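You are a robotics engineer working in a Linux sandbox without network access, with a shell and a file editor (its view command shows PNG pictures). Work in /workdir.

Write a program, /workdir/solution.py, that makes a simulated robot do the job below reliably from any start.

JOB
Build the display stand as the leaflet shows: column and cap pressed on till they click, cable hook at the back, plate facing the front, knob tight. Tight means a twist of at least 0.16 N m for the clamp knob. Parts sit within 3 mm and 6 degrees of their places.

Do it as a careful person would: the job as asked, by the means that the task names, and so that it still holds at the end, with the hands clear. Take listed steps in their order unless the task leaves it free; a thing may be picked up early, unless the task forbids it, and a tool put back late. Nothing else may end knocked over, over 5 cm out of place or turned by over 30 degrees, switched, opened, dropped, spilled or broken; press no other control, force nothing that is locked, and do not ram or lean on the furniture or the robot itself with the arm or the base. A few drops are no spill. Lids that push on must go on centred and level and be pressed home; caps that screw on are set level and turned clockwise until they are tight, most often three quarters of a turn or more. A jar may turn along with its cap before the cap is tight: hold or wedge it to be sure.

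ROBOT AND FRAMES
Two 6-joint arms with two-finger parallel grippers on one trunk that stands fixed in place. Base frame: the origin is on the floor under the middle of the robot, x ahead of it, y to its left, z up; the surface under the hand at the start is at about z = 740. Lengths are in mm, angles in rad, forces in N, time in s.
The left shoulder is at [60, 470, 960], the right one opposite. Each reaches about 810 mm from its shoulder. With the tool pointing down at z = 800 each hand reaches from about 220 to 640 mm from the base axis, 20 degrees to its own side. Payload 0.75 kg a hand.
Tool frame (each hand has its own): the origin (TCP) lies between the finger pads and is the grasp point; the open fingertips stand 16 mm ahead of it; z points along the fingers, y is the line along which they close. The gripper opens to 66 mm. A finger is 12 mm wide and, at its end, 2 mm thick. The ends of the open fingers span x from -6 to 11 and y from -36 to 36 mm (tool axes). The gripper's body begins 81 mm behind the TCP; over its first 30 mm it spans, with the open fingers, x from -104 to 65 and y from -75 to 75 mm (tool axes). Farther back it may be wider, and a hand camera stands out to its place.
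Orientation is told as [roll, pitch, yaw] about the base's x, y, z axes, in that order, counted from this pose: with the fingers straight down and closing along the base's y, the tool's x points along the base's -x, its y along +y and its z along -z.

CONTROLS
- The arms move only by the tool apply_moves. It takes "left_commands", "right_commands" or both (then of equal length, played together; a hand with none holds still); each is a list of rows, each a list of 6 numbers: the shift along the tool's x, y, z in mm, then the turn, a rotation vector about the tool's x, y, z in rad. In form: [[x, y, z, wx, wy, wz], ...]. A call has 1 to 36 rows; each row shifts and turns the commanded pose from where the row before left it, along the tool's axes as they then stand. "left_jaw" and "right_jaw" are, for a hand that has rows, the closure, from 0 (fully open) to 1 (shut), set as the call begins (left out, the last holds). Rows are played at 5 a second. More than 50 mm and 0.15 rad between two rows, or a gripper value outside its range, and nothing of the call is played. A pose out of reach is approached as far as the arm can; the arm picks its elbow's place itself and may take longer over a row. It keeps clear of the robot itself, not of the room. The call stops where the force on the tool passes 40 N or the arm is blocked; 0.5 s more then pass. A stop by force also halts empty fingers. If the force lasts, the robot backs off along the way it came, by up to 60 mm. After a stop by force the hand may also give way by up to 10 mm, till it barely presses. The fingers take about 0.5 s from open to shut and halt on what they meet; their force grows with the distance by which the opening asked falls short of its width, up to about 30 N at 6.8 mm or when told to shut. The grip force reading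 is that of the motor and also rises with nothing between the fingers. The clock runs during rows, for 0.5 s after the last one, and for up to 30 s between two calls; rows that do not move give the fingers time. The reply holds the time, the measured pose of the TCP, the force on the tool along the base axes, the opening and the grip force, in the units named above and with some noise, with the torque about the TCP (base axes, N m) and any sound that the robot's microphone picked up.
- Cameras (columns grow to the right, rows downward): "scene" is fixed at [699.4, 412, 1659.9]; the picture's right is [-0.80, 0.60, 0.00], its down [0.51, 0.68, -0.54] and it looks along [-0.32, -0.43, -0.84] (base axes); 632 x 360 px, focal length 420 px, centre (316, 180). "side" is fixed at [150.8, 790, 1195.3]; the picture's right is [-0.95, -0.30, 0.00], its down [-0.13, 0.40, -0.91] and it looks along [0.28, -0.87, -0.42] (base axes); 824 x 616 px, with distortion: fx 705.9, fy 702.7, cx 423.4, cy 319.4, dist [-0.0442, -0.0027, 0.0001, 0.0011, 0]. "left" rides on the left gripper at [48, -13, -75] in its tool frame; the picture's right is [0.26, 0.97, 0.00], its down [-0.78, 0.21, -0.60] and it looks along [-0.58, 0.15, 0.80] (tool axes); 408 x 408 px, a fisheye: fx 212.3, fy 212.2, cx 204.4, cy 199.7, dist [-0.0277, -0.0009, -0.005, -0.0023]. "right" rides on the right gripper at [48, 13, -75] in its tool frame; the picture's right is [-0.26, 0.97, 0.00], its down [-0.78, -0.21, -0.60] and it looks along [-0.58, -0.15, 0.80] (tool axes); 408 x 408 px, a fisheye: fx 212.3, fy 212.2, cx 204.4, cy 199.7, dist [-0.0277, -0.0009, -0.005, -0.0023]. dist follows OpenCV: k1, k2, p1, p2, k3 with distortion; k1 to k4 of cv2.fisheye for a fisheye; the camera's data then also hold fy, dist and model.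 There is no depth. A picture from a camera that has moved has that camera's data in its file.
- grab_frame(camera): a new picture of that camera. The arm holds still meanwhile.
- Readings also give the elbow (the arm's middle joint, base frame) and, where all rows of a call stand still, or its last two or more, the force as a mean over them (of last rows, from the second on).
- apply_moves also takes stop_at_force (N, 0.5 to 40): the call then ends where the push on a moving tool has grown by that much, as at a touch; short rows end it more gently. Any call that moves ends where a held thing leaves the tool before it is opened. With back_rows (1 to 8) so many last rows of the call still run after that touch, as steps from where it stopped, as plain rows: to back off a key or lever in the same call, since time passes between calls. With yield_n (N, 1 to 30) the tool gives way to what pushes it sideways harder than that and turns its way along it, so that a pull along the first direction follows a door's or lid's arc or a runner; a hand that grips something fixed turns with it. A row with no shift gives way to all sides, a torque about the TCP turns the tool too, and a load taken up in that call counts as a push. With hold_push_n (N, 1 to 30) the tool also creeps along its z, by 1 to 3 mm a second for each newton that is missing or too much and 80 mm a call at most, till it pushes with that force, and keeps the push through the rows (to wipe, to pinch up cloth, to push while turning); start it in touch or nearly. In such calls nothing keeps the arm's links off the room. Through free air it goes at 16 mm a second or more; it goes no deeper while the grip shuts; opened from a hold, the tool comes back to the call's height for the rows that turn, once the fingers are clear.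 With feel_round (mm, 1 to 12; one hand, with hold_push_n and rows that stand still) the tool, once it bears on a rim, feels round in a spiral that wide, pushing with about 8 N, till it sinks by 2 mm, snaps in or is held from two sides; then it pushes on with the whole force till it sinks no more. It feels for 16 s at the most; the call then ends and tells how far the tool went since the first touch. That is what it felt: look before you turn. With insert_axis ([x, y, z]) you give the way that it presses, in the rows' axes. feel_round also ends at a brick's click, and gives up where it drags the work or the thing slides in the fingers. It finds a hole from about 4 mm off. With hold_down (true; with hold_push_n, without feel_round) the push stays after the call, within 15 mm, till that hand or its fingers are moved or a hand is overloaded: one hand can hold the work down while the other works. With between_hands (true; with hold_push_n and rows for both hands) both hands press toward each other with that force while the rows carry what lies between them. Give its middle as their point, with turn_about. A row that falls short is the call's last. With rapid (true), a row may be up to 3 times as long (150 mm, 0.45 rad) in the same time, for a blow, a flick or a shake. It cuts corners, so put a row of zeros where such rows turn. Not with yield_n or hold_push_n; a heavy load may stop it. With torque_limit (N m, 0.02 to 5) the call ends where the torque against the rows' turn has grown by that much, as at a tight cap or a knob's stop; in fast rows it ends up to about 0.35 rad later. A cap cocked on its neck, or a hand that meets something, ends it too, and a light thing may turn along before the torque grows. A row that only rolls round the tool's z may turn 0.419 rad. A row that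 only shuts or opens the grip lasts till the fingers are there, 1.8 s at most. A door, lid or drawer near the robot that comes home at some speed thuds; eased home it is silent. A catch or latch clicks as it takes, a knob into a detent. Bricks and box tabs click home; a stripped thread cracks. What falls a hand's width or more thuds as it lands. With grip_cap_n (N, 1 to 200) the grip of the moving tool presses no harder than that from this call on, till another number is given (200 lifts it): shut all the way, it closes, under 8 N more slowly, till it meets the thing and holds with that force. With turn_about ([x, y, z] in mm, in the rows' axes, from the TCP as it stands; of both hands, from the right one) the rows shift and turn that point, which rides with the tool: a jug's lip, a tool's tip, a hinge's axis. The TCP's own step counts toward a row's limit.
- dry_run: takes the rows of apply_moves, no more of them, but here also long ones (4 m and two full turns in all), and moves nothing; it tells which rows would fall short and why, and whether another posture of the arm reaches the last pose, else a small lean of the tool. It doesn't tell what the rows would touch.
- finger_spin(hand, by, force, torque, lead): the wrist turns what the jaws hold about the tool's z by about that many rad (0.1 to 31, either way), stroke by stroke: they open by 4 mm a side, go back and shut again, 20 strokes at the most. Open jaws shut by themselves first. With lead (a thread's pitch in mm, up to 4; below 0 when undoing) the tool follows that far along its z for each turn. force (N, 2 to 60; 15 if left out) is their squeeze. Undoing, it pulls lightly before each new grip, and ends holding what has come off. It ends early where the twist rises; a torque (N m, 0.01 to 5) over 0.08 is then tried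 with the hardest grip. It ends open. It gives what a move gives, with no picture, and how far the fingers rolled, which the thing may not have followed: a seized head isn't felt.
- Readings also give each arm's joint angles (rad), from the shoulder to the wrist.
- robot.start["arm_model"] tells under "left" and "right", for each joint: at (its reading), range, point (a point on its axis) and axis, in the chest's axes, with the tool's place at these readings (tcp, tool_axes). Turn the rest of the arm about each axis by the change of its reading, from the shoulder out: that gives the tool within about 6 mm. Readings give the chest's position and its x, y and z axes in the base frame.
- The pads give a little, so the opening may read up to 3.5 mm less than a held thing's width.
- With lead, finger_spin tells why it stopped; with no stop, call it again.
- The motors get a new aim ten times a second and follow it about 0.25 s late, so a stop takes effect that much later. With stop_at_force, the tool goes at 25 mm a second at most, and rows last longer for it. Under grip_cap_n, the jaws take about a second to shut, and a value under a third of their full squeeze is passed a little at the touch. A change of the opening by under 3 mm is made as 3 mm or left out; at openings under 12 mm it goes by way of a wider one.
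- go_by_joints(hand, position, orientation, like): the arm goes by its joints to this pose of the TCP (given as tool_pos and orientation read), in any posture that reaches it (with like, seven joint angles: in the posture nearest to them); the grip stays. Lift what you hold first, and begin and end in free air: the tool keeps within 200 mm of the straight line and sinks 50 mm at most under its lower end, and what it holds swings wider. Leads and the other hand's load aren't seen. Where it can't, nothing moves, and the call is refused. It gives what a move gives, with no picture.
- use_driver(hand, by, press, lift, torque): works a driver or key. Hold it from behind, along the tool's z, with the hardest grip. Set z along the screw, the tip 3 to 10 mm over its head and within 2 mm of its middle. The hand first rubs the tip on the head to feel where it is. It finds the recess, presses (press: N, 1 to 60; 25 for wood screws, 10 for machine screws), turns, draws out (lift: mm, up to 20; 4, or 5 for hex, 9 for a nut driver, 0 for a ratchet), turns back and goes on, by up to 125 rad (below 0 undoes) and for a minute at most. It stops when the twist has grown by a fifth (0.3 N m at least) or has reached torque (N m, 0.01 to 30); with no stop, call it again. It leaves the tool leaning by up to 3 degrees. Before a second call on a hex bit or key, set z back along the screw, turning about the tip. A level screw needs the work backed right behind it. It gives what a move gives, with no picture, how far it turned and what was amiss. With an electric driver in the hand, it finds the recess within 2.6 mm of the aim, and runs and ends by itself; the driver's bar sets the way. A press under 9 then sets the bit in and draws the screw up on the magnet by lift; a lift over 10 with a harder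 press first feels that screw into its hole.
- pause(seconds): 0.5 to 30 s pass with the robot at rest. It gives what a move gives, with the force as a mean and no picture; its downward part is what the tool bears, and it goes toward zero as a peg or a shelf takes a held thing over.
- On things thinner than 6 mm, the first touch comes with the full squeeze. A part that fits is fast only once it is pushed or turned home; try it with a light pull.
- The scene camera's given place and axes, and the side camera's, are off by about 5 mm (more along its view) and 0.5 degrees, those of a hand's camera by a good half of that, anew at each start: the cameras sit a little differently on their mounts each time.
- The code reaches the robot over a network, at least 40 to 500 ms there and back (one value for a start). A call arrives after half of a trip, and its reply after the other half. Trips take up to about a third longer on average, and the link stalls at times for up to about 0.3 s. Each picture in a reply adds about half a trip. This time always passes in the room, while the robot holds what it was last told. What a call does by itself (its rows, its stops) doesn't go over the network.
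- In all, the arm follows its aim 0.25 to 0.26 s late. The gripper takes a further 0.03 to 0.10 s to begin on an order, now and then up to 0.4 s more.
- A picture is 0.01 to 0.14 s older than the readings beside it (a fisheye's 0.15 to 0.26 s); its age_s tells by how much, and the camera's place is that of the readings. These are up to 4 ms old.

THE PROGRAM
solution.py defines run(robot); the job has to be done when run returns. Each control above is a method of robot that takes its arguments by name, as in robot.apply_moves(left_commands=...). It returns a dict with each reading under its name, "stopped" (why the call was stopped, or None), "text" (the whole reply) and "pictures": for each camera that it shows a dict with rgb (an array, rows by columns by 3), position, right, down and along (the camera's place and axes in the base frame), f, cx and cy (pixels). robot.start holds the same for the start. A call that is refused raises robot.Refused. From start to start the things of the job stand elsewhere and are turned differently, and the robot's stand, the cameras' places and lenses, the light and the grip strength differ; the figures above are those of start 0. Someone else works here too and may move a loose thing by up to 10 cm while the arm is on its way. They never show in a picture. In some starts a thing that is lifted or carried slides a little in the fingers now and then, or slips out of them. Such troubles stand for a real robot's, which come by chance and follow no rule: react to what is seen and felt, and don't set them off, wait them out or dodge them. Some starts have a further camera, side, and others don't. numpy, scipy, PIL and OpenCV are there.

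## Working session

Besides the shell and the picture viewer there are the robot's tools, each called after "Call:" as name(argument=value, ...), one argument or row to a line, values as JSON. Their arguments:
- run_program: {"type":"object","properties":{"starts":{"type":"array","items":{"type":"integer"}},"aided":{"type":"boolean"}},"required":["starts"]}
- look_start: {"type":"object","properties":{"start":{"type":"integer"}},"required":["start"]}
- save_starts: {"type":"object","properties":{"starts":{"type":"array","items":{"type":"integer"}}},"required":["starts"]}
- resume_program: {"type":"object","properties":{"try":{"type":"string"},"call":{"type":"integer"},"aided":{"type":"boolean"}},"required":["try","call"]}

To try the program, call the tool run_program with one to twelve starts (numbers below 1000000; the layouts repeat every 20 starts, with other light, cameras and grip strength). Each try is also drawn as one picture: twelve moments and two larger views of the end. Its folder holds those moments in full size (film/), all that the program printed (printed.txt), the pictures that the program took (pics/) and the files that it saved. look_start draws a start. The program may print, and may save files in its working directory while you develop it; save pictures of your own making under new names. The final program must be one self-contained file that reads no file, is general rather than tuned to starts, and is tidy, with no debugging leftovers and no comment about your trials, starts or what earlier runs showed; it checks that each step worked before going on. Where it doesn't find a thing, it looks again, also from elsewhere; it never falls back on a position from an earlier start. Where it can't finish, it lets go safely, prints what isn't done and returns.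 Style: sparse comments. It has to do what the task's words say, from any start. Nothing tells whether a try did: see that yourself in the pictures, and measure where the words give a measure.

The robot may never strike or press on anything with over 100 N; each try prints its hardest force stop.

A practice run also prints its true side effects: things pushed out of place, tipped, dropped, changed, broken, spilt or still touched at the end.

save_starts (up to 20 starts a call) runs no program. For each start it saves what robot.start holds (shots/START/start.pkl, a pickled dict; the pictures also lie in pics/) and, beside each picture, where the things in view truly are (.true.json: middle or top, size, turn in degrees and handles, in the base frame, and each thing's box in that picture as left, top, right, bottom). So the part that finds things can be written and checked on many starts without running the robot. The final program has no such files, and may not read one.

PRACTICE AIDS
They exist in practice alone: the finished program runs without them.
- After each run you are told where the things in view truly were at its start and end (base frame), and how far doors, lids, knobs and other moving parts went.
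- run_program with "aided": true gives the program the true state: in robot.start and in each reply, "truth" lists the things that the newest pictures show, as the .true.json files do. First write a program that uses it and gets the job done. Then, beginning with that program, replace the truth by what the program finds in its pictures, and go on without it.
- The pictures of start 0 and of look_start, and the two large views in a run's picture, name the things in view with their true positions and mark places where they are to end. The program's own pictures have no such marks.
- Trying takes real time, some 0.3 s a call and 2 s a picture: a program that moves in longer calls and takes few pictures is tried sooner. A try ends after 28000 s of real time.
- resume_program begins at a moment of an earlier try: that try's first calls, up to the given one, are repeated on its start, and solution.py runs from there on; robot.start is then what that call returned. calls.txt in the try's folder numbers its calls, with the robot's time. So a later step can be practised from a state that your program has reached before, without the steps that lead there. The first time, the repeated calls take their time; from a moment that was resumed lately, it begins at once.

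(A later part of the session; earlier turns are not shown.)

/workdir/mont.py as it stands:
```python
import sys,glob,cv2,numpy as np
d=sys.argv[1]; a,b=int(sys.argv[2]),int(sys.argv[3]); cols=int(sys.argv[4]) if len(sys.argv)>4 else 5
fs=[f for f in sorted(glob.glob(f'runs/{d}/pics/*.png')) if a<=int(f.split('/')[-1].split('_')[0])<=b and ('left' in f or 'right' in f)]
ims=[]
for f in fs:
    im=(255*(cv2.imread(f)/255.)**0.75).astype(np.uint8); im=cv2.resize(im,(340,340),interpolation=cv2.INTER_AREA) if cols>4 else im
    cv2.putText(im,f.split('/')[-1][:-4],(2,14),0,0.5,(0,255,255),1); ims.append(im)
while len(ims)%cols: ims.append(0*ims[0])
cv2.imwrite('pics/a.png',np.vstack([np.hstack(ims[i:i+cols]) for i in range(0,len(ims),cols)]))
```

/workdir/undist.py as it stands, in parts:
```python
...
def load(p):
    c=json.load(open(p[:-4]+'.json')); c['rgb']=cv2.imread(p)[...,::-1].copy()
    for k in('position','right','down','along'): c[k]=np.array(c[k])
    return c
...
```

```bash
cd /workdir && cat src/plan.py
```

```text
# Choosing grasps and places

APPROACH, LIFT, HOVER = 60.0, 45.0, 15.0
STAGING = 1.5
SLACK = 12.0
# The plate creeps along as the knob is turned, so it starts this far the other way
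PLATE_LEAD = 0.17
# How far a part tips forward on its post
SAG = {"arm": 0.025, "plate": 0.04}
RINGS = {"boot": 19.8, "clip": 14.0, "spacer": 35.0, "arm": 34.2}

# Where the pads go: point, width there, number of directions, extra cost
HOLDS = {
    "foot": [((0, 0, 32), 29, 4, 0)],
    "column": [((0, 0, z), 36, 4, cost) for z, cost in ((172, 0), (145, 0.1), (118, 0.1), (95, 0.3), (45, 0.8))],
    "boot": [((0, 0, 11), 53, 4, 0)],
    "clip": [((0, 0, 9.5), 47, 2, 0)],
    "spacer": [((0, 0, 21), 45, 4, 0)],
    "arm": [((38, 0, 20), 26, 2, 0), ((0, 0, 20), 49, 2, 0.2)],
    "washer": [((0, 0, z), 26, 12, cost) for z, cost in ((1.5, 0), (3, 0.35), (7.5, 0.9))],
    "plate": [((0, 0, 17), 26, 2, 0), ((-4, 0, 20), 26, 2, 0.3), ((25, 0, 17), 14, 2, 1.0)],
    "cap": [((0, 0, 12), 37, 4, 0), ((0, 0, 9), 37, 4, 0.3)],
    "knob": [((0, 0, 12), 31.5, 12, 0)],
}


class OutOfReach(Trouble):
    """No grasp was found."""


def turns_of(kind):
    return pose(R=rz(np.arange(TURNS[kind]) * 2 * np.pi / TURNS[kind]))


def tilt(tools):
    return np.pi - lean(tools)


class Grasps:
    """Tool poses in a part's frame. Those of one family differ only by a turn that leaves the part the same."""

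    def __init__(self, kind, tool, width, cost, family, least):
        self.kind, self.tool, self.least = kind, np.array(tool), least
        self.width, self.cost = np.broadcast_to(width, len(tool)), np.broadcast_to(cost, len(tool))
        self.family = np.unique(family, axis=0, return_inverse=True)[1].ravel()

    def best_of_family(self, cost):
        least = [cost[..., self.family == f].min(-1) for f in range(self.family.max() + 1)]
        return np.stack(least, -1)[..., self.family]

    def gaps(self, tools, obstacles, chosen):
        """The open hand's distance from obstacles, for a row of poses for each of the chosen grasps."""
        gap = np.zeros(tools.shape[:2])
        for width in np.unique(self.width[chosen]):
            k = chosen & (self.width == width)
            gap[k] = empty_hand(width + SLACK).gap(tools[k].reshape(-1, 4, 4), obstacles, 8).reshape(k.sum(), -1)
        return gap


@functools.cache
def all_grasps(kind):
    rows = []
    for index, (point, width, count, cost) in enumerate(HOLDS[kind]):
        for angle, k in itertools.product(np.radians(np.arange(-180, 180, 7.5)), range(count)):
            tool = aim(point, 2 * np.pi * k / count, angle) @ pose(-PAD * [kind != "knob", 1, 1])
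            rows.append((tool, width, cost + 0.3 * (angle < -0.01), (index, angle, k * (TURNS[kind] == 1))))
    grasps = Grasps(kind, *zip(*rows), 0.8)
    way_in = backed(grasps.tool[:, None], np.array([0, 15, 30, 45]))
    fits = grasps.gaps(way_in, [(SHAPES[kind], pose())], np.ones(len(rows), bool)).min(1) > 1
    return Grasps(kind, *zip(*itertools.compress(rows, fits)), 0.8)


def present_grasp(arm):
    kind = arm.held.kind
    return Grasps(kind, turns_of(kind) @ inv(arm.held.T), round(arm.width + 1.5), 0.0, [0] * TURNS[kind], -1.5)


class Step:
    """The place of one part: on a post of its base, whose tip it meets at the height entry over its seat."""

    def __init__(self, kind, base, seat, tip, fall, before):
        self.kind, self.base, self.entry, self.fall = kind, base, tip - seat[2], fall
        self.seat = pose(seat, rz(PLATE_LEAD * (kind == "plate")))
        self.rest = self.seat @ pose(R=ry(SAG.get(kind, 0.0)))
        self.on_foot = next((s.on_foot for s in before if s.kind == base), pose()) @ self.seat
        self.stand = [(SHAPES["foot"], pose()), (FLOOR, pose(-BOARD_TOP * UP))]
        self.stand += [(SHAPES[s.kind], s.on_foot) for s in before]
        self.part, self.lead, self.fast, self.maybe_on = None, None, False, False
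        self.regrasps = self.searches = self.pushes = 0

    def detour(self):
        """The cost of putting the part down to take it anew."""
        return STAGING * (1 + self.regrasps)

    @functools.lru_cache(40)
    def fit(self, grasps):
        """For each grasp: how ill it suits this step, and how low over the seat the hand can bring the part."""
        heights = np.linspace(self.entry + HOVER, 0, int(self.entry / 6) + 4)
        tools = raised(self.on_foot @ grasps.tool[:, None], heights)
        angle = tilt(grasps.tool)
        steepest = {"knob": 0.1, "column": 2.0}.get(self.kind, 1.2)
        free = grasps.gaps(tools, self.stand, angle < steepest) > grasps.least + 2
        reached = np.cumprod(free, 1).sum(1)
        low = heights[np.maximum(reached - 1, 0)]
        cost = 0.008 * np.clip(low - 50, 0, None) + 3 * (low > 88) + 3 * np.clip(angle - 1, 0, None)
        return np.where((low <= self.fall) & (angle < steepest), cost, np.inf), low


# The leaflet: part, base, seat on the base, height of the post's tip, and how far the part may be let slide
LEAFLET = (("column", "foot", (0, 0, FOOT_TOP), STUB_TOP, 0),
           ("boot", "column", (0, 0, 0), COLUMN_LENGTH, 165),
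           ("clip", "column", (0, 0, 19.8), COLUMN_LENGTH, 145),
           ("spacer", "column", (0, 0, 33.8), COLUMN_LENGTH, 130),
           ("spacer", "column", (0, 0, 68.8), COLUMN_LENGTH, 95),
           ("arm", "column", (0, 0, 103.8), COLUMN_LENGTH, 40),
           ("washer", "arm", (STUD_X, 0, 34.2), STUD_TOP, 25),
           ("plate", "arm", (STUD_X, 0, 39.2), STUD_TOP, 15),
           ("cap", "column", (0, 0, COLUMN_LENGTH - CAP_PLUG), COLUMN_LENGTH, 0),
           ("knob", "arm", (STUD_X, 0, 65.4), STUD_TOP, 0))


def make_steps():
    steps = []
    for entry in LEAFLET:
        steps.append(Step(*entry, list(steps)))
    return steps


# Drawn by its stub, the foot rolls like a cart whose axle lies this far ahead of the stub.
AXLE = 132.0


def trail(F, directions, lengths, step=10.0):
    """The poses of the foot as its stub is drawn along straight lines."""
    poses, yaw = [], heading(F)
    for gone in np.arange(step, lengths.max() + 1, step):
        yaw = yaw - (gone <= lengths) * np.sin(directions - yaw) * step / AXLE
        poses.append(pose(F[..., :3, 3] + np.minimum(gone, lengths)[:, None] * rz(directions)[..., 0], rz(yaw)))
    return np.stack(poses, 1)


class Planner:
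    """Rates grasps for both arms: costs come in arrays whose last two axes run over the arms and the grasps."""

    def __init__(self, scene, arms):
        self.scene, self.arms = scene, arms
        self.tried = []

    def costs(self, grasps, tools, usable, obstacles=None):
        """The cost of running through a row of tool poses for each grasp: strain, and the risk of touching things."""
        usable = np.broadcast_to(usable, tools.shape[:-3])
        costs = np.full((len(self.arms),) + usable.shape, np.inf)
        for cost, arm in zip(costs, self.arms):
            q = arm.solve(tools[usable], arm.solve(tools[usable][:, :1]))
            jump = np.abs(np.diff(q, axis=1)).max((1, 2), initial=0) > 0.9
            cost[usable] = strain(q, grasps.least < 0).max(1) + 2 * jump + 0.25 * tilt(tools[usable][:, 0]) ** 2
            if obstacles:
                fore = arm.links(q)[0]
                cost[usable] += np.where(FOREARM_CLOUD.gap(fore[:, -2], obstacles, 8) < 5, np.inf, 0)
        if obstacles:
            gap = grasps.gaps(tools, obstacles, np.isfinite(costs).any(0)).min(1)
            costs += np.where(gap < grasps.least, np.inf, 0.012 * (8 - gap) ** 2)
        return np.moveaxis(costs, 0, -2)

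    def take(self, grasps, T, obstacles=None):
        """The cost of picking a part up from the poses T, or of putting it down there."""
        G = T[..., None, :, :] @ grasps.tool
        ways = [backed(G, APPROACH), backed(G, APPROACH / 2), G, raised(G, LIFT)] if obstacles else [G]
        lever = norm((apply(G, PAD) - apply(T, MIDDLES[grasps.kind])[..., None, :])[..., :2])
        steepest = 1.9 if grasps.kind == "column" else 1.1
        extra = grasps.cost + (lever / (40 if grasps.kind == "column" else 80)) ** 2
        return self.costs(grasps, np.stack(ways, -3), tilt(G) < steepest, obstacles) + extra[..., None, :]

    def seat(self, step, grasps, foot, obstacles=None):
        """The cost of bringing a part to its place on the stand."""
        fit, low = step.fit(grasps)
        heights = np.stack([low * 0 + step.entry + HOVER, low, (low + step.entry) / 2], 1)[:, :3 if obstacles else 1]
        tools = foot[..., None, None, :, :] @ raised(step.on_foot @ grasps.tool[:, None], heights)
        return fit + (5 if step.kind == "knob" else 1.5) * self.costs(grasps, tools, np.isfinite(fit), obstacles)

    def around_stand(self, part):
        foot = self.scene.parts("foot")[0]
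        return foot.T, self.scene.obstacles([part] + [t for t in self.scene.things if t.root() is foot])

    def spots(self, kind, obstacles, highest):
        """Poses in which a part could be put down on the board or the foot, clear of other things."""
        scene = self.scene
        points = apply(scene.board.T, lift(list(itertools.product(range(-120, 121, 20), range(-280, 281, 20))), 0))
        points[:, 2] = scene.ground(points)
        ring = points[:, None] + 32 * rz(np.arange(8) * np.pi / 4)[..., 0]
        room = np.min([shape.distance(apply(inv(T), points + 30 * UP)) for shape, T in obstacles], 0)
        points = points[(scene.ground(ring) == points[:, 2:]).all(1) & (room > 29) & (points[:, 2] <= highest)]
        S = []
        for rest in RESTS[kind]:
            yaws = np.arange(0, period_of(kind, rest) - 0.01, np.pi / 8)
            S.append((pose(points[:, None], rz(yaws)) @ rest).reshape(-1, 4, 4))
        upright = np.concatenate([np.full(len(s), i == 0) for i, s in enumerate(S)])
        return np.concatenate(S), upright

    def staging(self, step, part, grasps, picking, keep_clear=()):
        """The best spot to put a part down and take it anew: total cost, pose, and the costs of the first grasps."""
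        kind, second = step.kind, all_grasps(step.kind)
        obstacles = self.scene.obstacles([part]) + list(keep_clear)
        onward = second.best_of_family(self.seat(step, second, *self.around_stand(part)))
        S, upright = self.spots(kind, obstacles, BOARD_TOP + FOOT_TOP * (not keep_clear))
        cloud = Cloud(SKINS[kind], 0.0)

        def rate(S, upright, obstacles=None):
            first = picking + grasps.best_of_family(self.take(grasps, S, obstacles))
            then = (self.take(second, S, obstacles) + onward).min((-2, -1))
            return first.min((-2, -1)) + np.minimum(then, 8 + 2 * lean(S)) + 0.5 * ~upright, first

        best = np.inf, None, picking + np.inf
        for chosen in (upright, ~upright):
            if best[0] < 8 or not chosen.any():
                break
            pool = np.flatnonzero(chosen)
            pool = self.scene.random.permutation(pool)[:900]
            pool = pool[cloud.gap(raised(S[pool], 12), obstacles, 12) > 7]
            rough = batched(lambda some: rate(S[some], upright[some])[0], pool)
            for _ in range(25):
                if not len(pool) or rough.min() >= best[0]:
                    break
                k = pool[rough.argmin()]
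                points = apply(S[k], SKINS[kind])
                if np.ptp(self.scene.ground(points)) == 0:
                    cost, first = rate(S[k], upright[k], obstacles)
                    best = min(best, (cost, S[k], first), key=lambda b: b[0])
                rough = np.where(pool == k, np.inf, rough + 0.3 * (norm(S[pool, :3, 3] - S[k, :3, 3]) < 30))
        return best

    def best(self, grasps, costs):
        """The cheapest grasp; those like one that has just been tried cost more."""
        repeats = np.zeros(costs.shape)
        for a, tool in self.tried:
            repeats[a] += norm(difference(tool, grasps.tool)[:, 3:]) < 0.3
        a, g = np.unravel_index((costs + 0.4 * repeats ** 2).argmin(), costs.shape)
        if not np.isfinite(costs[a, g]):
            raise OutOfReach(f"neither hand can get at the {grasps.kind}")
        self.tried.append((a, grasps.tool[g]))
        return self.arms[a], grasps.tool[g], grasps.width[g]

    def choose_pick(self, step, part, keep_clear=()):
        """The arm, the tool's pose in the part's frame and the width for taking a part up."""
        grasps = all_grasps(part.kind)
        picking = self.take(grasps, part.T, self.scene.obstacles([part]))
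        total = picking + grasps.best_of_family(self.seat(step, grasps, *self.around_stand(part)))
        if keep_clear or total.min() > picking.min() + step.detour() + 0.5:
            cost, _, first = self.staging(step, part, grasps, picking, keep_clear)
            if keep_clear or cost + step.detour() < total.min():
                total = first
        return self.best(grasps, total)

    def choose_touch(self, part, tools, width):
        """The same for the easiest of some given tool poses."""
        grasps = Grasps(part.kind, tools, width, 0.0, range(len(tools)), 0.5)
        G = part.where() @ grasps.tool
        ways = backed(G[:, None], np.array([APPROACH, APPROACH / 2, 0]))
        return self.best(grasps, self.costs(grasps, ways, tilt(G) < 1.1, self.scene.obstacles([part])))

    def choose_rake(self, part):
        """For a ring that cannot be grasped where it lies: a pose for the fingertips in its bore, and a pull."""
        scene, grasps, cloud = self.scene, all_grasps(part.kind), Cloud(SKINS[part.kind], 0.0)
        obstacles, best = scene.obstacles([part]), (np.inf, None)
        for way, length in itertools.product(rz(np.arange(16) * np.pi / 8)[..., 0], (35, 60, 90)):
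            path = pose(np.outer(np.linspace(0, length, 10), way)) @ part.T
            gap, ground = cloud.gap(raised(path, 10), obstacles, 6), scene.ground(apply(path, SKINS[part.kind]))
            downhill = (np.diff(ground.max(1)) <= 0).all() and np.ptp(ground[-1]) == 0
            if downhill and gap.min() >= gap[0] - 1 and scene.on_table(path[-1, :3, 3]):
                end = raised(path[-1], ground[-1, 0] - part.T[2, 3])
                cost = self.take(grasps, end, obstacles).min() + length / 60
                best = min(best, (cost, length * way), key=lambda b: b[0])
        if best[1] is None:
            raise OutOfReach(f"the {part.kind} cannot be drawn to a better place")
        tools = [aim((RINGS[part.kind] - 8) * UP, yaw, slant) @ pose(-TIP)
                 for yaw in np.arange(24) * np.pi / 12 for slant in np.arange(0, 0.91, 0.075)]
        return *self.choose_touch(part, tools, 0)[:2], best[1]

    def choose_view(self, part, anew=False):
        """An arm and its joint readings for a clear, slanting view of a part; anew, from elsewhere than now."""
        scene, random, best = self.scene, self.scene.random, (np.inf, None, None)
        spots, obstacles = apply(part.where(), SPOTS[part.kind]), scene.obstacles()
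        middle = spots.mean(0)
        for arm in self.arms:
            x, y, _ = middle - shoulder(arm.name)
            G = aim(np.zeros(3), np.arctan2(y, x) + random.uniform(-1.4, 1.4, 150), random.uniform(-0.2, 0.6, 150))
            ray = G[:, :3, :3] @ arm.mount.T[:3, :3] @ unit([0, -0.3, 1])
            eyes = middle - random.uniform(150, 260, (150, 1)) * ray
            G[:, :3, 3] = eyes - G[:, :3, :3] @ arm.mount.T[:3, 3]
            q = arm.solve(G)
            costs = strain(q) + 0.2 * norm((q - arm.q) * [2, 2, 1, 1, 1, 0.5]) + norm(eyes - middle) / 200
            costs += 4 * np.clip(0.6 - norm(ray[:, :2]), 0, None)
            costs += 3 * anew * (norm(eyes - apply(arm.where(), arm.mount.T[:3, 3])) < 110)
            costs[scene.gap(arm, q, empty_hand(OPEN), obstacles) < 25] = np.inf
            for k in np.argsort(costs)[:20]:
                hidden = np.any([t.shape.blocked(apply(inv(t.where()), spots), apply(inv(t.where()), eyes[k]), -1)
                                 for t in scene.things[1:] if t is not part], 0)
                best = min(best, (costs[k] + 3 * hidden.mean(), arm, q[k]), key=lambda b: b[0])
        if not np.isfinite(best[0]):
            raise Trouble(f"the {part.kind} cannot be looked at")
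        return best[1:]

    def choose_seat(self, step, arm):
        """For the part in the hand: the cost, its pose on its base, and how low the hand can bring it."""
        grasps = present_grasp(arm)
        cost = self.seat(step, grasps, *self.around_stand(arm.held))[self.arms.index(arm)]
        k = cost.argmin()
        return cost[k], step.seat @ turns_of(step.kind)[k], step.fit(grasps)[1][k]

    def choose_spot(self, step, arm, keep_clear=()):
        """The cost of putting down the part in the hand, and its pose there."""
        grasps = present_grasp(arm)
        picking = np.array([[0 if a is arm else np.inf] for a in self.arms])
        cost, spot, _ = self.staging(step, arm.held, grasps, picking, keep_clear)
        if spot is None:
            return 15.0, self.choose_any_spot(arm, keep_clear)
        turn = self.take(grasps, spot, self.scene.obstacles())[self.arms.index(arm)].argmin()
        return cost, spot @ turns_of(step.kind)[turn]

    def choose_any_spot(self, arm, keep_clear):
        """For a part that sits too crooked in the hand to be laid flat: a pose just over a free bit of the board."""
        scene, part, cloud = self.scene, arm.held, hand_cloud(arm.width + SLACK, arm.held)
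        x, y, yaw, slant = scene.random.uniform([-100, -260, -np.pi, -0.3], [100, 260, np.pi, 1.0], (600, 4)).T
        G = aim(apply(scene.board.T, lift(np.c_[x, y], 0)), yaw, slant)
        G = raised(G, BOARD_TOP + 2 - batched(lambda some: apply(some, np.vstack(cloud.points))[..., 2].min(1), G))
        fall = apply(G @ part.T, part.shape.points)[..., 2].min(1) - BOARD_TOP
        costs = strain(arm.solve(G)) + strain(arm.solve(raised(G, LIFT))) + fall / 15 + lean(G @ part.T)
        costs[cloud.gap(G, scene.obstacles([scene.board])[1:] + list(keep_clear)) < 20] = np.inf
        return G[costs.argmin()] @ part.T if np.isfinite(costs.min()) else None

    def foot_costs(self, steps, feet):
        """How hard the given steps would be with the foot at each of these poses."""
        total, taken = 0.0, []
        for step in steps:
            grasps = all_grasps(step.kind)
            seating = batched(lambda some: grasps.best_of_family(self.seat(step, grasps, some)), feet)
            cost = seating.min((1, 2)) + STAGING + 1
            for part in [p for p in self.scene.parts(step.kind) if p.parent is None and p not in taken][:1]:
                taken.append(part)
                picking = self.take(grasps, part.T, self.scene.obstacles(taken))
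                if np.isfinite(picking).any():
                    cost = np.minimum(cost, (picking - picking.min() + seating).min((1, 2)))
            total = total + np.minimum(cost, 20)
        return total

    def choose_drag(self, foot, steps):
        """The next pull that brings the foot within easy reach, and the parts in its way; None if it may stay."""
        scene, random = self.scene, self.scene.random
        first = trail(foot.T, random.uniform(-np.pi, np.pi, 2500), 10.0 * random.integers(2, 14, 2500))
        second = trail(first[:, -1], random.uniform(-np.pi, np.pi, 2500), 10.0 * random.integers(-8, 12, 2500).clip(0))
        paths = np.concatenate([np.broadcast_to(foot.T, (2500, 1, 4, 4)), first, second], 1)
        legs = norm(np.diff(paths[..., :3, 3][:, [0, first.shape[1], -1]], axis=1))
        outline = SKINS["foot"][SKINS["foot"][:, 2] < 1]
        outline = lift(outline[ConvexHull(outline[:, :2]).vertices, :2], 10)
        board = scene.board.shape
        overhang = batched(lambda some: (np.abs(apply(some, outline) - board.centre) - board.half)[..., :2].max((2, 3)),
                           inv(scene.board.T) @ paths)
        stud = norm((apply(paths[:, -1], [STUD_X, 0, 0]) - shoulder("right"))[:, :2])
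        chosen = np.flatnonzero((overhang.max(1) < max(45, overhang[0, 0] + 3)) & (stud < 560))
        cost = 0.006 * legs.sum(1) + 0.4 * (legs[:, 1] > 0) + 0.02 * overhang[:, -1].clip(0) + 0.9
        chosen = chosen[np.argsort(cost[chosen])][:400]
        costs = self.foot_costs(steps, np.concatenate([foot.T[None], paths[chosen, -1]]))
        best = costs[0], None
        cloud = Cloud(SKINS["foot"][np.abs(SKINS["foot"][:, 2] - 10) < 4.5], 0.0)
        grasps = all_grasps("foot")
        parts = [t for t in scene.things[1:] if t.root() is not foot]
        for total, k in sorted(zip(costs[1:] + cost[chosen], chosen))[:150]:
            if total >= best[0]:
                break
            gaps = [cloud.gap(paths[k], [o], 10) for o in scene.fixtures + [(t.shape, t.T) for t in parts]]
            hits = [(gap < min(7, gap[0] - 1)).any() for gap in gaps]
            blockers = list(itertools.compress(parts, hits[len(scene.fixtures):]))
            total += (STAGING + 1) * len(blockers)
            if total < best[0] and not any(hits[:len(scene.fixtures)]):
                path = paths[k, :int(legs[k, 0] / 10 + 1.5)]
                G = path[None, [0, len(path) // 2, -1]] @ grasps.tool[:, None]
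                tools = np.concatenate([backed(G[:, :1], APPROACH), G], 1)
                obstacles = scene.obstacles([foot] + blockers)
                pulling = self.costs(grasps, tools, tilt(grasps.tool) < 1.1, obstacles) + grasps.cost
                a, g = np.unravel_index(pulling.argmin(), pulling.shape)
                if total + pulling.min() < best[0]:
                    best = total + pulling.min(), (self.arms[a], grasps.tool[g], path, blockers, paths[k])
        return best[1]
```

```bash
cd /workdir && python3 - <<'E'
import glob,json
for i,f in enumerate(sorted(glob.glob('runs/038_start250/pics/*.json'))):
    if 36<=i<52:
        j=json.load(open(f)); print(i,f.split('/')[-1], {k:(v if not isinstance(v,list) else [round(x,2) for x in v]) for k,v in j.items() if k in('position','along','t','age_s')})
E
python3 mont.py 038_start250 160 190 4; ls runs/038_start250/film; cat shots/*10/pics/000_scene.true.json 2>/dev/null | head -5; ls shots | head -50
```

```text
36 145_right.json {'position': [262.3, 32.6, 856.0], 'along': [0.82, -0.51, -0.27], 'age_s': 0.185}
37 147_right.json {'position': [285.4, 24.6, 828.5], 'along': [0.81, -0.52, -0.27], 'age_s': 0.188}
38 152_right.json {'position': [296.6, 17.1, 845.2], 'along': [0.81, -0.53, -0.27], 'age_s': 0.165}
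39 154_right.json {'position': [405.5, -64.4, 1030.9], 'along': [0.95, 0.11, -0.29], 'age_s': 0.169}
40 160_right.json {'position': [408.0, -65.1, 1000.4], 'along': [0.95, 0.12, -0.3], 'age_s': 0.185}
41 168_left.json {'position': [445.3, 90.9, 896.8], 'along': [0.37, -0.84, -0.4], 'age_s': 0.174}
42 170_left.json {'position': [364.0, 172.2, 831.4], 'along': [0.19, 0.97, -0.16], 'age_s': 0.181}
43 172_left.json {'position': [370.7, 197.9, 802.3], 'along': [0.2, 0.97, -0.15], 'age_s': 0.198}
44 177_left.json {'position': [376.7, 214.0, 834.0], 'along': [0.19, 0.97, -0.15], 'age_s': 0.189}
45 184_right.json {'position': [366.8, -89.6, 982.3], 'along': [0.8, 0.18, -0.58], 'age_s': 0.168}
46 186_right.json {'position': [461.5, -160.0, 964.1], 'along': [0.29, 0.74, -0.61], 'age_s': 0.179}
47 188_right.json {'position': [372.1, -106.5, 918.8], 'along': [0.88, 0.33, -0.34], 'age_s': 0.187}
48 192_left.json {'position': [368.2, 67.9, 1065.8], 'along': [0.62, -0.31, -0.72], 'age_s': 0.186}
49 194_left.json {'position': [327.8, 113.8, 1089.1], 'along': [0.43, -0.06, -0.9], 'age_s': 0.199}
50 196_left.json {'position': [466.4, 167.1, 1074.1], 'along': [0.72, 0.15, -0.68], 'age_s': 0.167}
51 198_left.json {'position': [510.3, 300.9, 1091.5], 'along': [0.25, 0.36, -0.9], 'age_s': 0.187}
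00_0s.png
01_29s.png
02_84s.png
03_133s.png
04_166s.png
05_214s.png
06_272s.png
07_337s.png
08_423s.png
09_589s.png
10_745s.png
11_896s.png
{"time_s": 0.0, "things": [{"name": "display stand foot", "centre": [495.0, -90.0, 776.0], "size": [207.0, 180.0, 56.0], "yaw": -90.0, "tilt": 0, "foot_top_z": [748.0, 804.0], "box": [240, 165, 336, 226]}, {"name": "column boot", "centre": [517.0, 183.0, 758.0], "size": [56.0, 56.0, 20.0], "yaw": 82.0, "tilt": 0, "foot_top_z": [748.0, 768.0], "box": [300, 273, 337, 307]}, {"name": "cable clip", "centre": [489.0, 80.0, 755.0], "size": [47.0, 75.0, 14.0], "yaw": -90.0, "tilt": 0, "foot_top_z": [748.0, 762.0], "box": [295, 232, 335, 258]}, {"name": "height spacer", "centre": [438.0, 165.0, 765.0], "size": [45.0, 45.0, 35.0], "yaw": 161.0, "tilt": 0, "foot_top_z": [748.0, 783.0], "box": [342, 251, 369, 282]}, {"name": "height spacer", "centre": [394.0, 307.0, 757.0], "size": [45.0, 45.0, 35.0], "yaw": -18.0, "tilt": 0, "foot_top_z": [740.0, 775.0], "box": [399, 305, 434, 343]}, {"name": "stand arm", "centre": [436.0, -452.0, 779.0], "size": [49.0, 108.0, 79.0], "yaw": 90.0, "tilt": 0, "foot_top_z": [740.0, 819.0], "box": [248, 102, 287, 129]}, {"name": "swivel washer", "centre": [585.0, -375.0, 758.0], "size": [26.0, 26.0, 5.0], "yaw": -90.0, "tilt": 0, "foot_top_z": [756.0, 761.0], "box": [216, 138, 224, 145]}, {"name": "mounting plate", "centre": [562.0, -280.0, 799.0], "size": [92.0, 61.0, 92.0], "yaw": -90.0, "tilt": 3, "foot_top_z": [751.0, 846.0], "box": [222, 119, 252, 167]}, {"name": "stand column", "centre": [590.0, 180.0, 848.0], "size": [36.0, 36.0, 200.0], "yaw": -90.0, "tilt": 0, "foot_top_z": [748.0, 948.0], "box": [256, 205, 290, 313]}, {"name": "clamp knob", "centre": [505.0, -375.0, 756.0], "size": [32.0, 32.0, 17.0], "yaw":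 -90.0, "tilt": 0, "foot_top_z": [748.0, 765.0], "box": [249, 131, 256, 141]}, {"name": "column cap", "centre": [375.0, 87.0, 757.0], "size": [37.0, 37.0, 18.0], "yaw": -80.0, "tilt": 0, "foot_top_z": [748.0, 766.0], "box": [355, 223, 380, 243]}, {"name": "cream parts board", "centre": [495.0, -90.0, 774.0], "size": [640.0, 300.0, 68.0], "yaw": -90.0, "tilt": 0, "foot_top_z": [740.0, 808.0], "box": [197, 124, 414, 336]}, {"name": "display stand leaflet", "centre": [766.0, -97.0, 873.0], "size": [420.0, 193.0, 265.0], "yaw": -91.0, "tilt": 0, "foot_top_z": [740.0, 1005.0], "box": [87, 75, 223, 321]}]}0
1
10
11
12
13
14
15
16
17
18
19
2
20
21
22
23
24
25
26
27
28
29
3
30
31
32
33
34
35
36
37
38
39
4
5
6
7
8
9
```

View /workdir/pics/a.png

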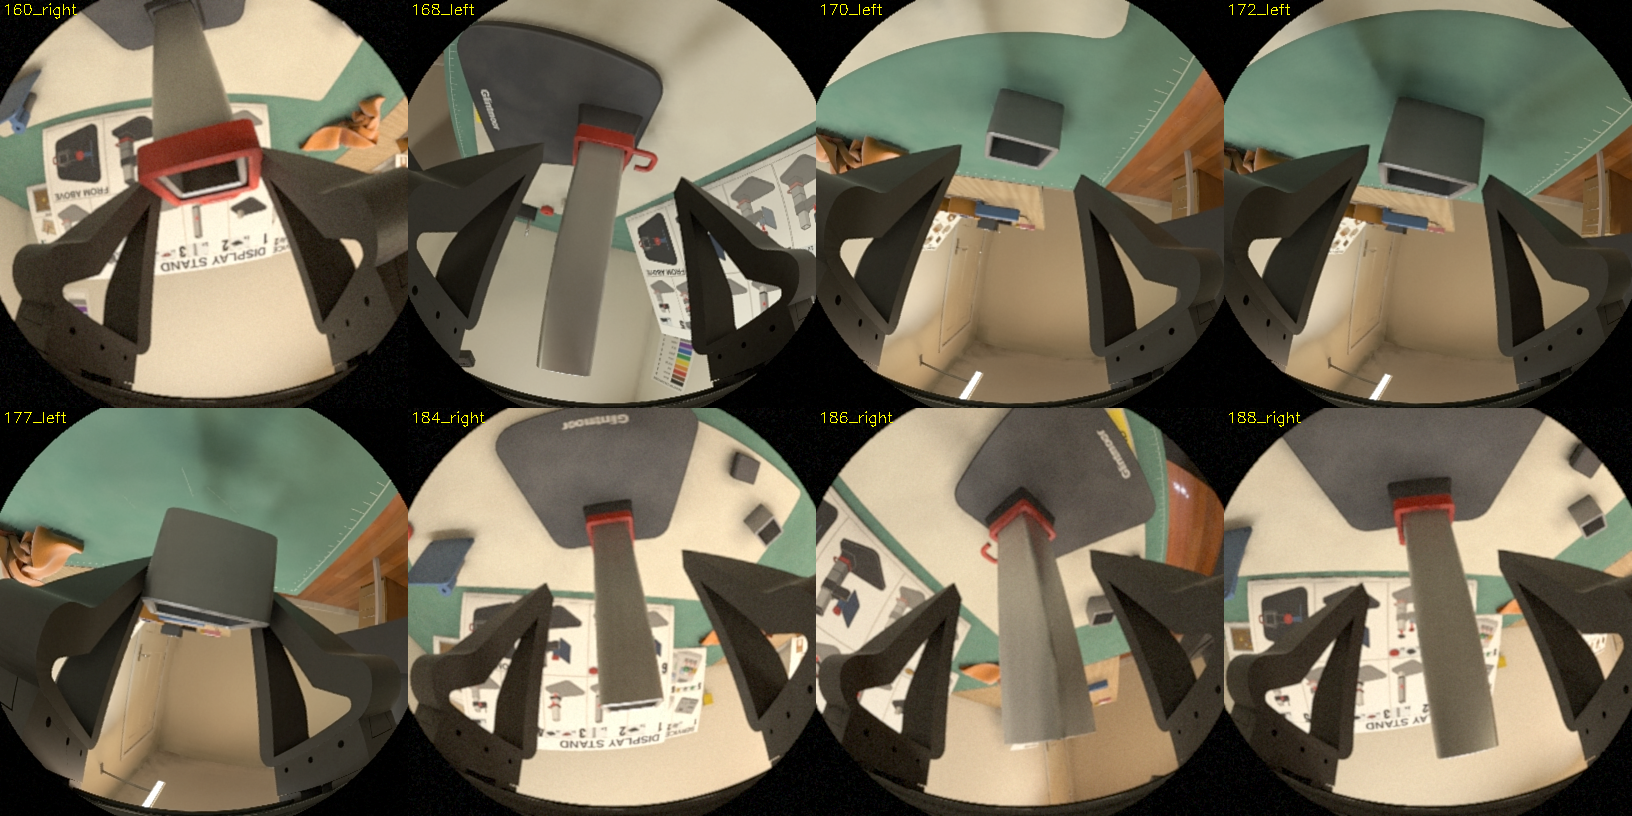

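```bash
cd /workdir && for d in runs/03[0-8]_*; do s=$(grep -c "slipped out" $d/printed.txt); g=$(grep -E "Giving up|Not done" $d/printed.txt | cut -c1-70); if [ "$s" != 0 ] || [ -n "$g" ]; then echo "$(basename $d) slips=$s [$(grep 'slipped out' $d/printed.txt | awk '{print $3}' | tr '\n' ' ')] $g"; fi; done; ls -d runs/03[0-8]_* | wc -l; grep -n "def on_table" -A8 src/find.py; grep -n "def furnish" -A22 src/find.py; ls exp
```

```text
030_start62 slips=1 [spacer ] 
030_start64 slips=1 [arm ] 
032_start100 slips=1 [spacer ] 
032_start116 slips=1 [cap ] 
032_start117 slips=1 [spacer ] 
033_start126 slips=1 [arm ] 
033_start127 slips=1 [spacer ] 
033_start132 slips=1 [arm ] 
033_start135 slips=1 [plate ] 
033_start138 slips=1 [spacer ] 
033_start139 slips=2 [spacer arm ] 
036_start201 slips=1 [spacer ] 
037_start238 slips=1 [column ] 
038_start243 slips=1 [spacer ] 
038_start250 slips=1 [spacer ] Giving up: the spacer was not found. Not done: spacer, spacer, arm, wa
038_start257 slips=1 [spacer ] 
84
299:    def on_table(self, p):
300-        x, y, _ = np.moveaxis(apply(inv(self.board.T), p), -1, 0)
301-        return (-290 < x) & (x < 190) & (abs(y) < 560) & ((x > -160) | (abs(y) > 230))
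302-
303-    def anchor(self, view):
304-        """Ties a view to the board, however far off its camera is read."""
305-        scan = Scan(view)
306-        sight = Border(scan, self.board, self.things[1:])
307-        spreads = (20, 18, 16, 12, 10, 8, 6, 4, 3, 2, 1.5, 1, 1)
251:    def furnish(self):
252-        """Marks the pegs, the leaflets behind the board and the wall beside it as things to keep clear of."""
253-        self.fixtures += [(shape, self.board.T) for shape in PEGS + [wedge(-168, 285), wedge(-330, 700), WALL]]
254-
255-    def parts(self, kind):
256-        return [t for t in self.things if t.kind == kind]
257-
258-    def sight(self, view, thing):
259-        return Sight(view, thing.shape, thing.place, [t for t in self.things if t is not thing])
260-
261-    def lose(self, thing):
262-        self.things.remove(thing)
263-        thing.forget()
264-
265-    def ground(self, p):
266-        height = np.full(p.shape[:-1], TABLE)
267-        for thing, top in [(self.board, BOARD_TOP)] + [(foot, BOARD_TOP + FOOT_TOP) for foot in self.parts("foot")]:
268-            height[thing.shape.distance(apply(inv(thing.T), lift(p[..., :2], top - 4))) < 0] = top
269-        return height
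270-
271-    def footing(self, thing):
272-        """The heights of the ground under a part, how far the part seems to be over it, and whether it is on a peg."""
273-        points = apply(thing.T, SKINS[thing.kind])
aid.py
base.py
ck.py
dbg.py
e1.py
e10.py
e11.py
e12.py
e13.py
e14.py
e15.py
e16.py
e17.py
e2.py
e20.py
e21.py
e22.py
e3.py
e4.py
e5.py
e6.py
e7.py
e8.py
e9.py
j.py
plot.py
pmodels.py
util.py
```

View /workdir/runs/038_start250/film/06_272s.png

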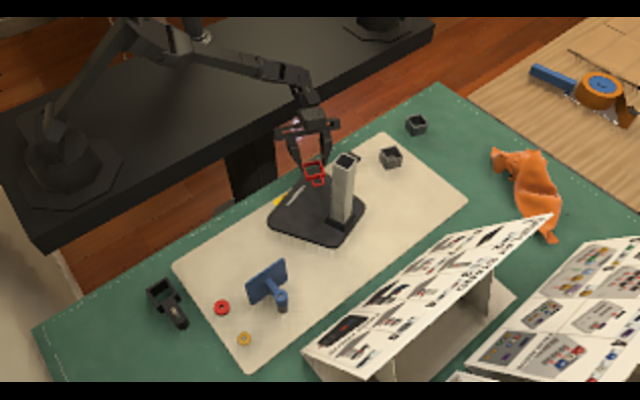

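```bash
cd /workdir && ls -t *.py | head -40; for f in $(grep -l "Planner\|Job(" *.py | grep -v solution); do echo "== $f"; wc -l $f; done; nproc
```

```text
solution.py
t63.py
t62.py
e1.py
t61.py
t60.py
t59.py
t58.py
mont.py
t57.py
t56.py
t55.py
t53.py
t54.py
t52.py
t51.py
t50.py
t48.py
t47.py
t46.py
t45.py
t44.py
unused.py
t43.py
t13.py
t26.py
t42.py
t41.py
t40.py
t27.py
t25.py
t24.py
t23.py
t22.py
t21.py
t20.py
t19.py
t18.py
t17.py
ed.py
== t26.py
23 t26.py
== t50.py
45 t50.py
2
```

```bash
cd /workdir && cat t26.py; echo ------; cat t50.py; echo -----; cat src/kin.py; sed -n 205,262p src/find.py
```

```text
import os; os.environ['OPENBLAS_NUM_THREADS']='1'
exec(open('dev.py').read()); cv2.setNumThreads(1)
def survey(s):
    st,log,tl=load_survey(s)
    class Rb: start=st; Refused=KeyError
    job=Job(Rb); A={a.name:a for a in job.arms}; V=[]
    for i in (3,2,4,5,6,0,8,7,9,10,11,1):
        h,m,g=log[i]
        for a in A.values(): a.note(m)
        Rb.grab_frame=lambda camera:dict(g,text='')
        if job.scene.anchor(job.shoot(A[h],bool(V))): V.append(job.views[-1])
    return job,V,true_things(tl)
if __name__=='__main__':
  for s in map(int,sys.argv[1:]):
    t0=time.time(); job,V,TT=survey(s); sc=job.scene
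    m=[sc.find(k,V,usual_rests) for k in SEARCH_ORDER]
    B=[U for n,U,t in TT if n=='board'][0]; out=[]
    for t in sc.things[1:]:
        T=B@inv(sc.board.T)@t.T
        e=min((norm(apply(T,t.shape.centre)-apply(U,t.shape.centre)),tl) for n,U,tl in TT+[(t.kind,pose(),0)] if n==t.kind)
        if e[0]>3 or t.kind=='cap': out.append(f'{t.kind}:{e[0]:.1f}/t{e[1]}')
    print(s,len(V),m,' '.join(out),f'{time.time()-t0:.0f}s',flush=True)
  import resource; print('peak MB',resource.getrusage(resource.RUSAGE_SELF).ru_maxrss/1024)
------
import os; os.environ['OPENBLAS_NUM_THREADS']='1'
exec(open('dev.py').read()); cv2.setNumThreads(1)
def survey(s):
    f=glob.glob(f'runs/*_start{s}/survey2.pkl')
    if f:
        st,log=pickle.load(open(f[0],'rb')); tl=list(st['truth']); order=range(len(log))
        for l in log: tl+=[t for t in l[2]['truth'] if not any(o['name']==t['name'] and norm(np.array(o['centre'])-t['centre'])<5 for o in tl)]
    else: st,log,tl=load_survey(s); order=(3,2,4,5,6,0,8,7,9,10,11,1)
    class Rb: start=st; Refused=KeyError
    job=Job(Rb); A={a.name:a for a in job.arms}; V=[]
    for i in order:
        h,m,g=log[i]
        for a in A.values(): a.note(m)
        Rb.grab_frame=lambda camera:dict(g,text='')
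        if job.scene.anchor(job.shoot(A[h],bool(V))): V.append(job.views[-1])
    return job,V,true_things(tl)
def err(sc,TT,kind,T):
    B=[U for n,U,t in TT if n=='board'][0]; T=B@inv(sc.board.T)@T; c=SHAPES[kind].centre
    return min((norm(apply(T,c)-apply(U,c)),tl) for n,U,tl in TT+[(kind,pose(),0)] if n==kind)
def clearance(sc,t):
    p=apply(t.T,SKINS[t.kind]); others=[x for x in sc.things if x is not t]; keep=sc.things; sc.things=others
    c=(p[:,2]-sc.ground(p)).min(); sc.things=keep; return c
if __name__=='__main__':
  VERB=os.environ.get('V')
  for s in map(int,sys.argv[1:]):
    t0=time.time(); job,V,TT=survey(s); sc=job.scene
    if VERB:
        add0=sc.add
        def add(kind,T,views):
            t,share=add0(kind,T,views); m=Pattern(SC[0],kind,T).rate(T[None])[0]
            print(f'   add {kind} err {err(sc,TT,kind,t.T)[0]:.1f} rate {m} merit {m@MERIT:.2f} share {share:.2f} clear {clearance(sc,t):.1f} lean {np.degrees(lean(t.T)):.0f}'); return t,share
        sc.add=add; pol=sc.polish; SC=[None]
        def polish(scans,kind,T,share,rounds):
            SC[0]=scans; r=pol(scans,kind,T,share,rounds)
            if VERB=='2' and (share==0.4 or share==0.6 and kind=='boot'): print(f'      cand {kind} {share} err {err(sc,TT,kind,r[0])[0]:.1f} merit {r[1]:.2f} {r[0][:3,3]}')
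            return r
        sc.polish=polish
    groups=[list(g)+['spacer']*('spacer' in g) for g in SEARCH_ORDER]; m=[]; out=[]
    for options in ((usual_rests,1.25,False),(usual_rests,1.0,False),(all_rests,1.0,True)):
        groups=[sc.find(g,V,*options) for g in groups if g]; m.append(sum(groups,[]))
        if not any(groups): break
    for t in sc.things[1:]:
        e=err(sc,TT,t.kind,t.T)
        if e[0]>3: out.append(f'{t.kind}:{e[0]:.1f}/t{e[1]}')
    print(s,len(V),m,' '.join(out),f'{time.time()-t0:.0f}s',flush=True)
-----
import numpy as np
from scipy.spatial.transform import Rotation

DOWN = np.diag([-1.0, 1.0, -1.0])
UPPER, FORE, HAND, ELBOW_OFFSET = 305.9, 300.0, 199.7, 0.197
WRIST_TO_TOOL = np.array([[0.0, 0, 1], [0, 1, 0], [-1, 0, 0]])
SIDE = {"left": -1.0, "right": 1.0}


def rotvec(w):
    return Rotation.from_rotvec(np.asarray(w, float)).as_matrix()


def logrot(R):
    return Rotation.from_matrix(R[:3, :3]).as_rotvec()


def rx(a):
    c, s = np.cos(a), np.sin(a)
    return np.array([[1, 0, 0], [0, c, -s], [0, s, c]])


def ry(a):
    c, s = np.cos(a), np.sin(a)
    return np.array([[c, 0, s], [0, 1, 0], [-s, 0, c]])


def rz(a):
    c, s = np.cos(a), np.sin(a)
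    return np.array([[c, -s, 0], [s, c, 0], [0, 0, 1]])


def pose(p=(0, 0, 0), R=None):
    T = np.eye(4)
    T[:3, 3] = p
    if R is not None:
        T[:3, :3] = R
    return T


def inv(T):
    return pose(-T[:3, :3].T @ T[:3, 3], T[:3, :3].T)


def apply(T, P):
    return np.asarray(P, float) @ T[:3, :3].T + T[:3, 3]


def wrap(a, period=2 * np.pi):
    return (a + period / 2) % period - period / 2


def shoulder(hand):
    return np.array([60.0, -470.0 * SIDE[hand], 960.0])


def forward(hand, q):
    s = SIDE[hand]
    plane = rz(s * q[0])
    elbow = shoulder(hand) + plane @ ry(q[1] + ELBOW_OFFSET) @ [0, 0, UPPER]
    fore = plane @ ry(q[1] + q[2] - np.pi / 2)
    wrist = elbow + fore[:, 0] * FORE
    R = fore @ rx(s * q[3]) @ ry(q[4]) @ rx(s * q[5]) @ WRIST_TO_TOOL
    return pose(wrist + R[:, 2] * HAND, R)


def inverse(hand, T):
    s = SIDE[hand]
    w = T[:3, 3] - T[:3, 2] * HAND - shoulder(hand)
    d = np.linalg.norm(w)
    if d > UPPER + FORE - 1:
        return None
    az = np.arctan2(w[1], w[0])
    bend = np.pi - np.arccos((UPPER ** 2 + FORE ** 2 - d * d) / (2 * UPPER * FORE))
    rise = np.arcsin(w[2] / d) + np.arccos((UPPER ** 2 + d * d - FORE ** 2) / (2 * UPPER * d))
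    q1, q2 = np.pi / 2 - ELBOW_OFFSET - rise, bend + ELBOW_OFFSET
    M = (rz(az) @ ry(q1 + q2 - np.pi / 2)).T @ T[:3, :3] @ WRIST_TO_TOOL.T
    return np.array([s * az, q1, q2, s * np.arctan2(M[1, 0], -M[2, 0]),
                     np.arccos(np.clip(M[0, 0], -1, 1)), s * np.arctan2(M[0, 1], M[0, 2])])


def tool_pose(r, hand):
    return pose(r[hand + "_tool_pos"], Rotation.from_euler("xyz", r[hand + "_orientation"]).as_matrix() @ DOWN)


def joints(r, hand):
    return np.delete(np.array(r[hand + "_joint angles"], float), 2)


def aim(p, yaw=0.0, tilt=0.0):
    return pose(p, rz(yaw) @ ry(-tilt) @ DOWN)
            return super().search(uv, n, spread)
        s = np.arange(-2.5 * spread - 2, 2.5 * spread + 2.1)
        side = self.view.sample(uv[:, None] + s[:, None] * n[:, None], self.contrast)
        step, s = ((side[:, 4:] - side[:, :-4]).clip(0, 2) / 2) ** 2, s[2:-2]
        k = (step * np.exp(-0.5 * (s / (1.5 * spread)) ** 2)).argmax(1)
        return s[k], step[np.arange(len(k)), k]


def mean_at(image, points, R):
    """For each cell of a plan view, the mean of its values at the points, turned by R round that cell."""
    cells = np.round((points @ R.T)[:, :2] / CELL).astype(int)
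    half = np.abs(cells).max()
    kernel = np.zeros((2 * half + 1,) * 2, np.float32)
    np.add.at(kernel, tuple((cells + half).T), 1 / len(cells))
    return cv2.filter2D(image.astype(np.float32), -1, kernel)


def wedge(x, half_width):
    s, profile = Shape(), ((0, -8), (175, 262), (330, 262), (330, -8))
    s.solid([[x - back, y, z] for y in (-half_width, half_width) for back, z in profile])
    return s.done()


def period_of(kind, rest):
    """The least turn on the ground after which a part that lies in this way looks the same."""
    return 2 * np.pi / (TURNS[kind] if abs(rest[2, 2]) > 0.99 else 1 + (kind in REVERSIBLE))


def usual_rests(kind):
    return [ON_PEG[kind]] if kind in ON_PEG else RESTS[kind][:1 + (kind == "column")]


def all_rests(kind):
    return usual_rests(kind)[:kind in ON_PEG] + RESTS[kind]


class Scene(Room):
    """What is known of the things on the table."""

    def __init__(self, belief):
        super().__init__()
        self.belief = belief
        in_front = pose([470, -60, BOARD_TOP], rz(np.pi))
        self.board = Thing(belief, "board", in_front, spread_of([70, 70, 0.3], [0.001, 0.001, 0.06]))
        self.things.append(self.board)

    def furnish(self):
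        """Marks the pegs, the leaflets behind the board and the wall beside it as things to keep clear of."""
        self.fixtures += [(shape, self.board.T) for shape in PEGS + [wedge(-168, 285), wedge(-330, 700), WALL]]

    def parts(self, kind):
        return [t for t in self.things if t.kind == kind]

    def sight(self, view, thing):
        return Sight(view, thing.shape, thing.place, [t for t in self.things if t is not thing])

    def lose(self, thing):
        self.things.remove(thing)
```

```bash
cd /workdir && cat dev.py | head -40; sed -n 1,215p src/belief.py | grep -n "class Thing" -A62; ls runs/*/survey*.pkl | wc -l; ls runs/*/survey*.pkl | sed 's/.*start//' | tr '\n' ' '
```

```text
import sys,pickle,glob,time,os
exec(open('build.py').read())
exec(compile(source(os.environ.get('MODS','').split() or None),'program','exec'))
from undist import sheet
from truth import truth
exec(open('exp/util.py').read())
def load_survey(s):
    st,log=pickle.load(open(glob.glob(f'runs/0[12][90]_start{s}/survey.pkl')[0],'rb'))
    tl=list(st['truth'])
    for l in log:
        tl+=[t for t in l[2]['truth'] if not any(o['name']==t['name'] and norm(np.array(o['centre'])-t['centre'])<5 for o in tl)]
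    return st,log,tl
72:class Thing(Node):
73-    """A part, with its pose counted from its parent: the room (None), a hand or another part."""
74-
75-    def __init__(self, belief, kind, guess, sigma, parent=None):
76-        super().__init__(belief, guess, sigma)
77-        self.kind, self.shape, self.parent = kind, SHAPES[kind], parent
78-        self.rest = None
79-
80-    def rest_at(self, T):
81-        """Takes it that the part sits on its parent at this pose, with some play."""
82-        self.rest = T
83-        self.become(T, PLAY[self.kind])
84-
85-    def place(self):
86-        return self.parent.place() @ self.guess() if self.parent else self.guess()
87-
88-    def where(self):
89-        return self.parent.where() @ self.T if self.parent else self.T
90-
91-    def root(self):
92-        return self.parent.root() if isinstance(self.parent, Thing) else self
93-
94-    def hand_to(self, parent, sigma):
95-        place = self.place()
96-        self.become(parent.place().inverse() @ place if parent else place, sigma)
97-        self.parent = parent
98-
99-
100-class Sight:
101-    """The edges of a shape in one view."""
102-
103-    def __init__(self, view, shape, place, others=None):
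104-        self.view, self.shape, self.place, self.others = view, shape, place, others
105-        self.score = self.count = self.support = 0.0
106-        self.hint = None
107-
108-    def guess(self):
109-        return self.view.node.guess().inverse() @ self.place()
110-
111-    def floor(self, X):
112-        eye = inv(X)[:3, 3]
113-        N = np.diag([0.0] * 3 + [0.004 ** 2] * 3)
114-        N[:3, :3] = (0.1 + 0.0008 * norm(eye)) ** 2 * np.eye(3) + 0.003 ** 2 * np.outer(eye, eye)
115-        return N
116-
117-    def search(self, uv, n, spread):
118-        return self.view.search(uv, n, spread)
119-
120-    def measure(self, X, spread, fresh):
121-        if not spread:
122-            H = np.diag(spread_of(1, 1e4)) * (self.hint is not None)
123-            return H, H @ difference(X, X if self.hint is None else self.hint)
124-        if fresh:
125-            others = self.others and [(thing.shape, thing.where()) for thing in self.others]
126-            self.found = self.view.edges(self.shape, X, others)
127-        p, t, m, w, contour = self.found
128-        uv, n, J = self.view.linearise(X, p, t, m)
129-        offset, strength = self.search(uv, n, spread)
130-        self.count = w.sum()
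131-        self.support = np.sum(w * strength * np.exp(-0.5 * (offset / 0.8) ** 2))
132-        self.score = self.support / (self.count + 3)
133-        weight = w * strength ** 2 / (1 + (offset / (0.6 * spread)) ** 2) ** 2 / spread ** 2
134-        J = np.c_[J, contour]
32
20/survey.pkl 21/survey.pkl 22/survey.pkl 23/survey.pkl 24/survey.pkl 25/survey.pkl 26/survey.pkl 27/survey.pkl 28/survey.pkl 29/survey.pkl 30/survey.pkl 31/survey.pkl 32/survey.pkl 33/survey.pkl 34/survey.pkl 35/survey.pkl 36/survey.pkl 37/survey.pkl 38/survey.pkl 39/survey.pkl 79/survey2.pkl 80/survey2.pkl 81/survey2.pkl 82/survey2.pkl 83/survey2.pkl 85/survey2.pkl 87/survey2.pkl 88/survey2.pkl 90/survey2.pkl 93/survey2.pkl 94/survey2.pkl 99/survey2.pkl 
```

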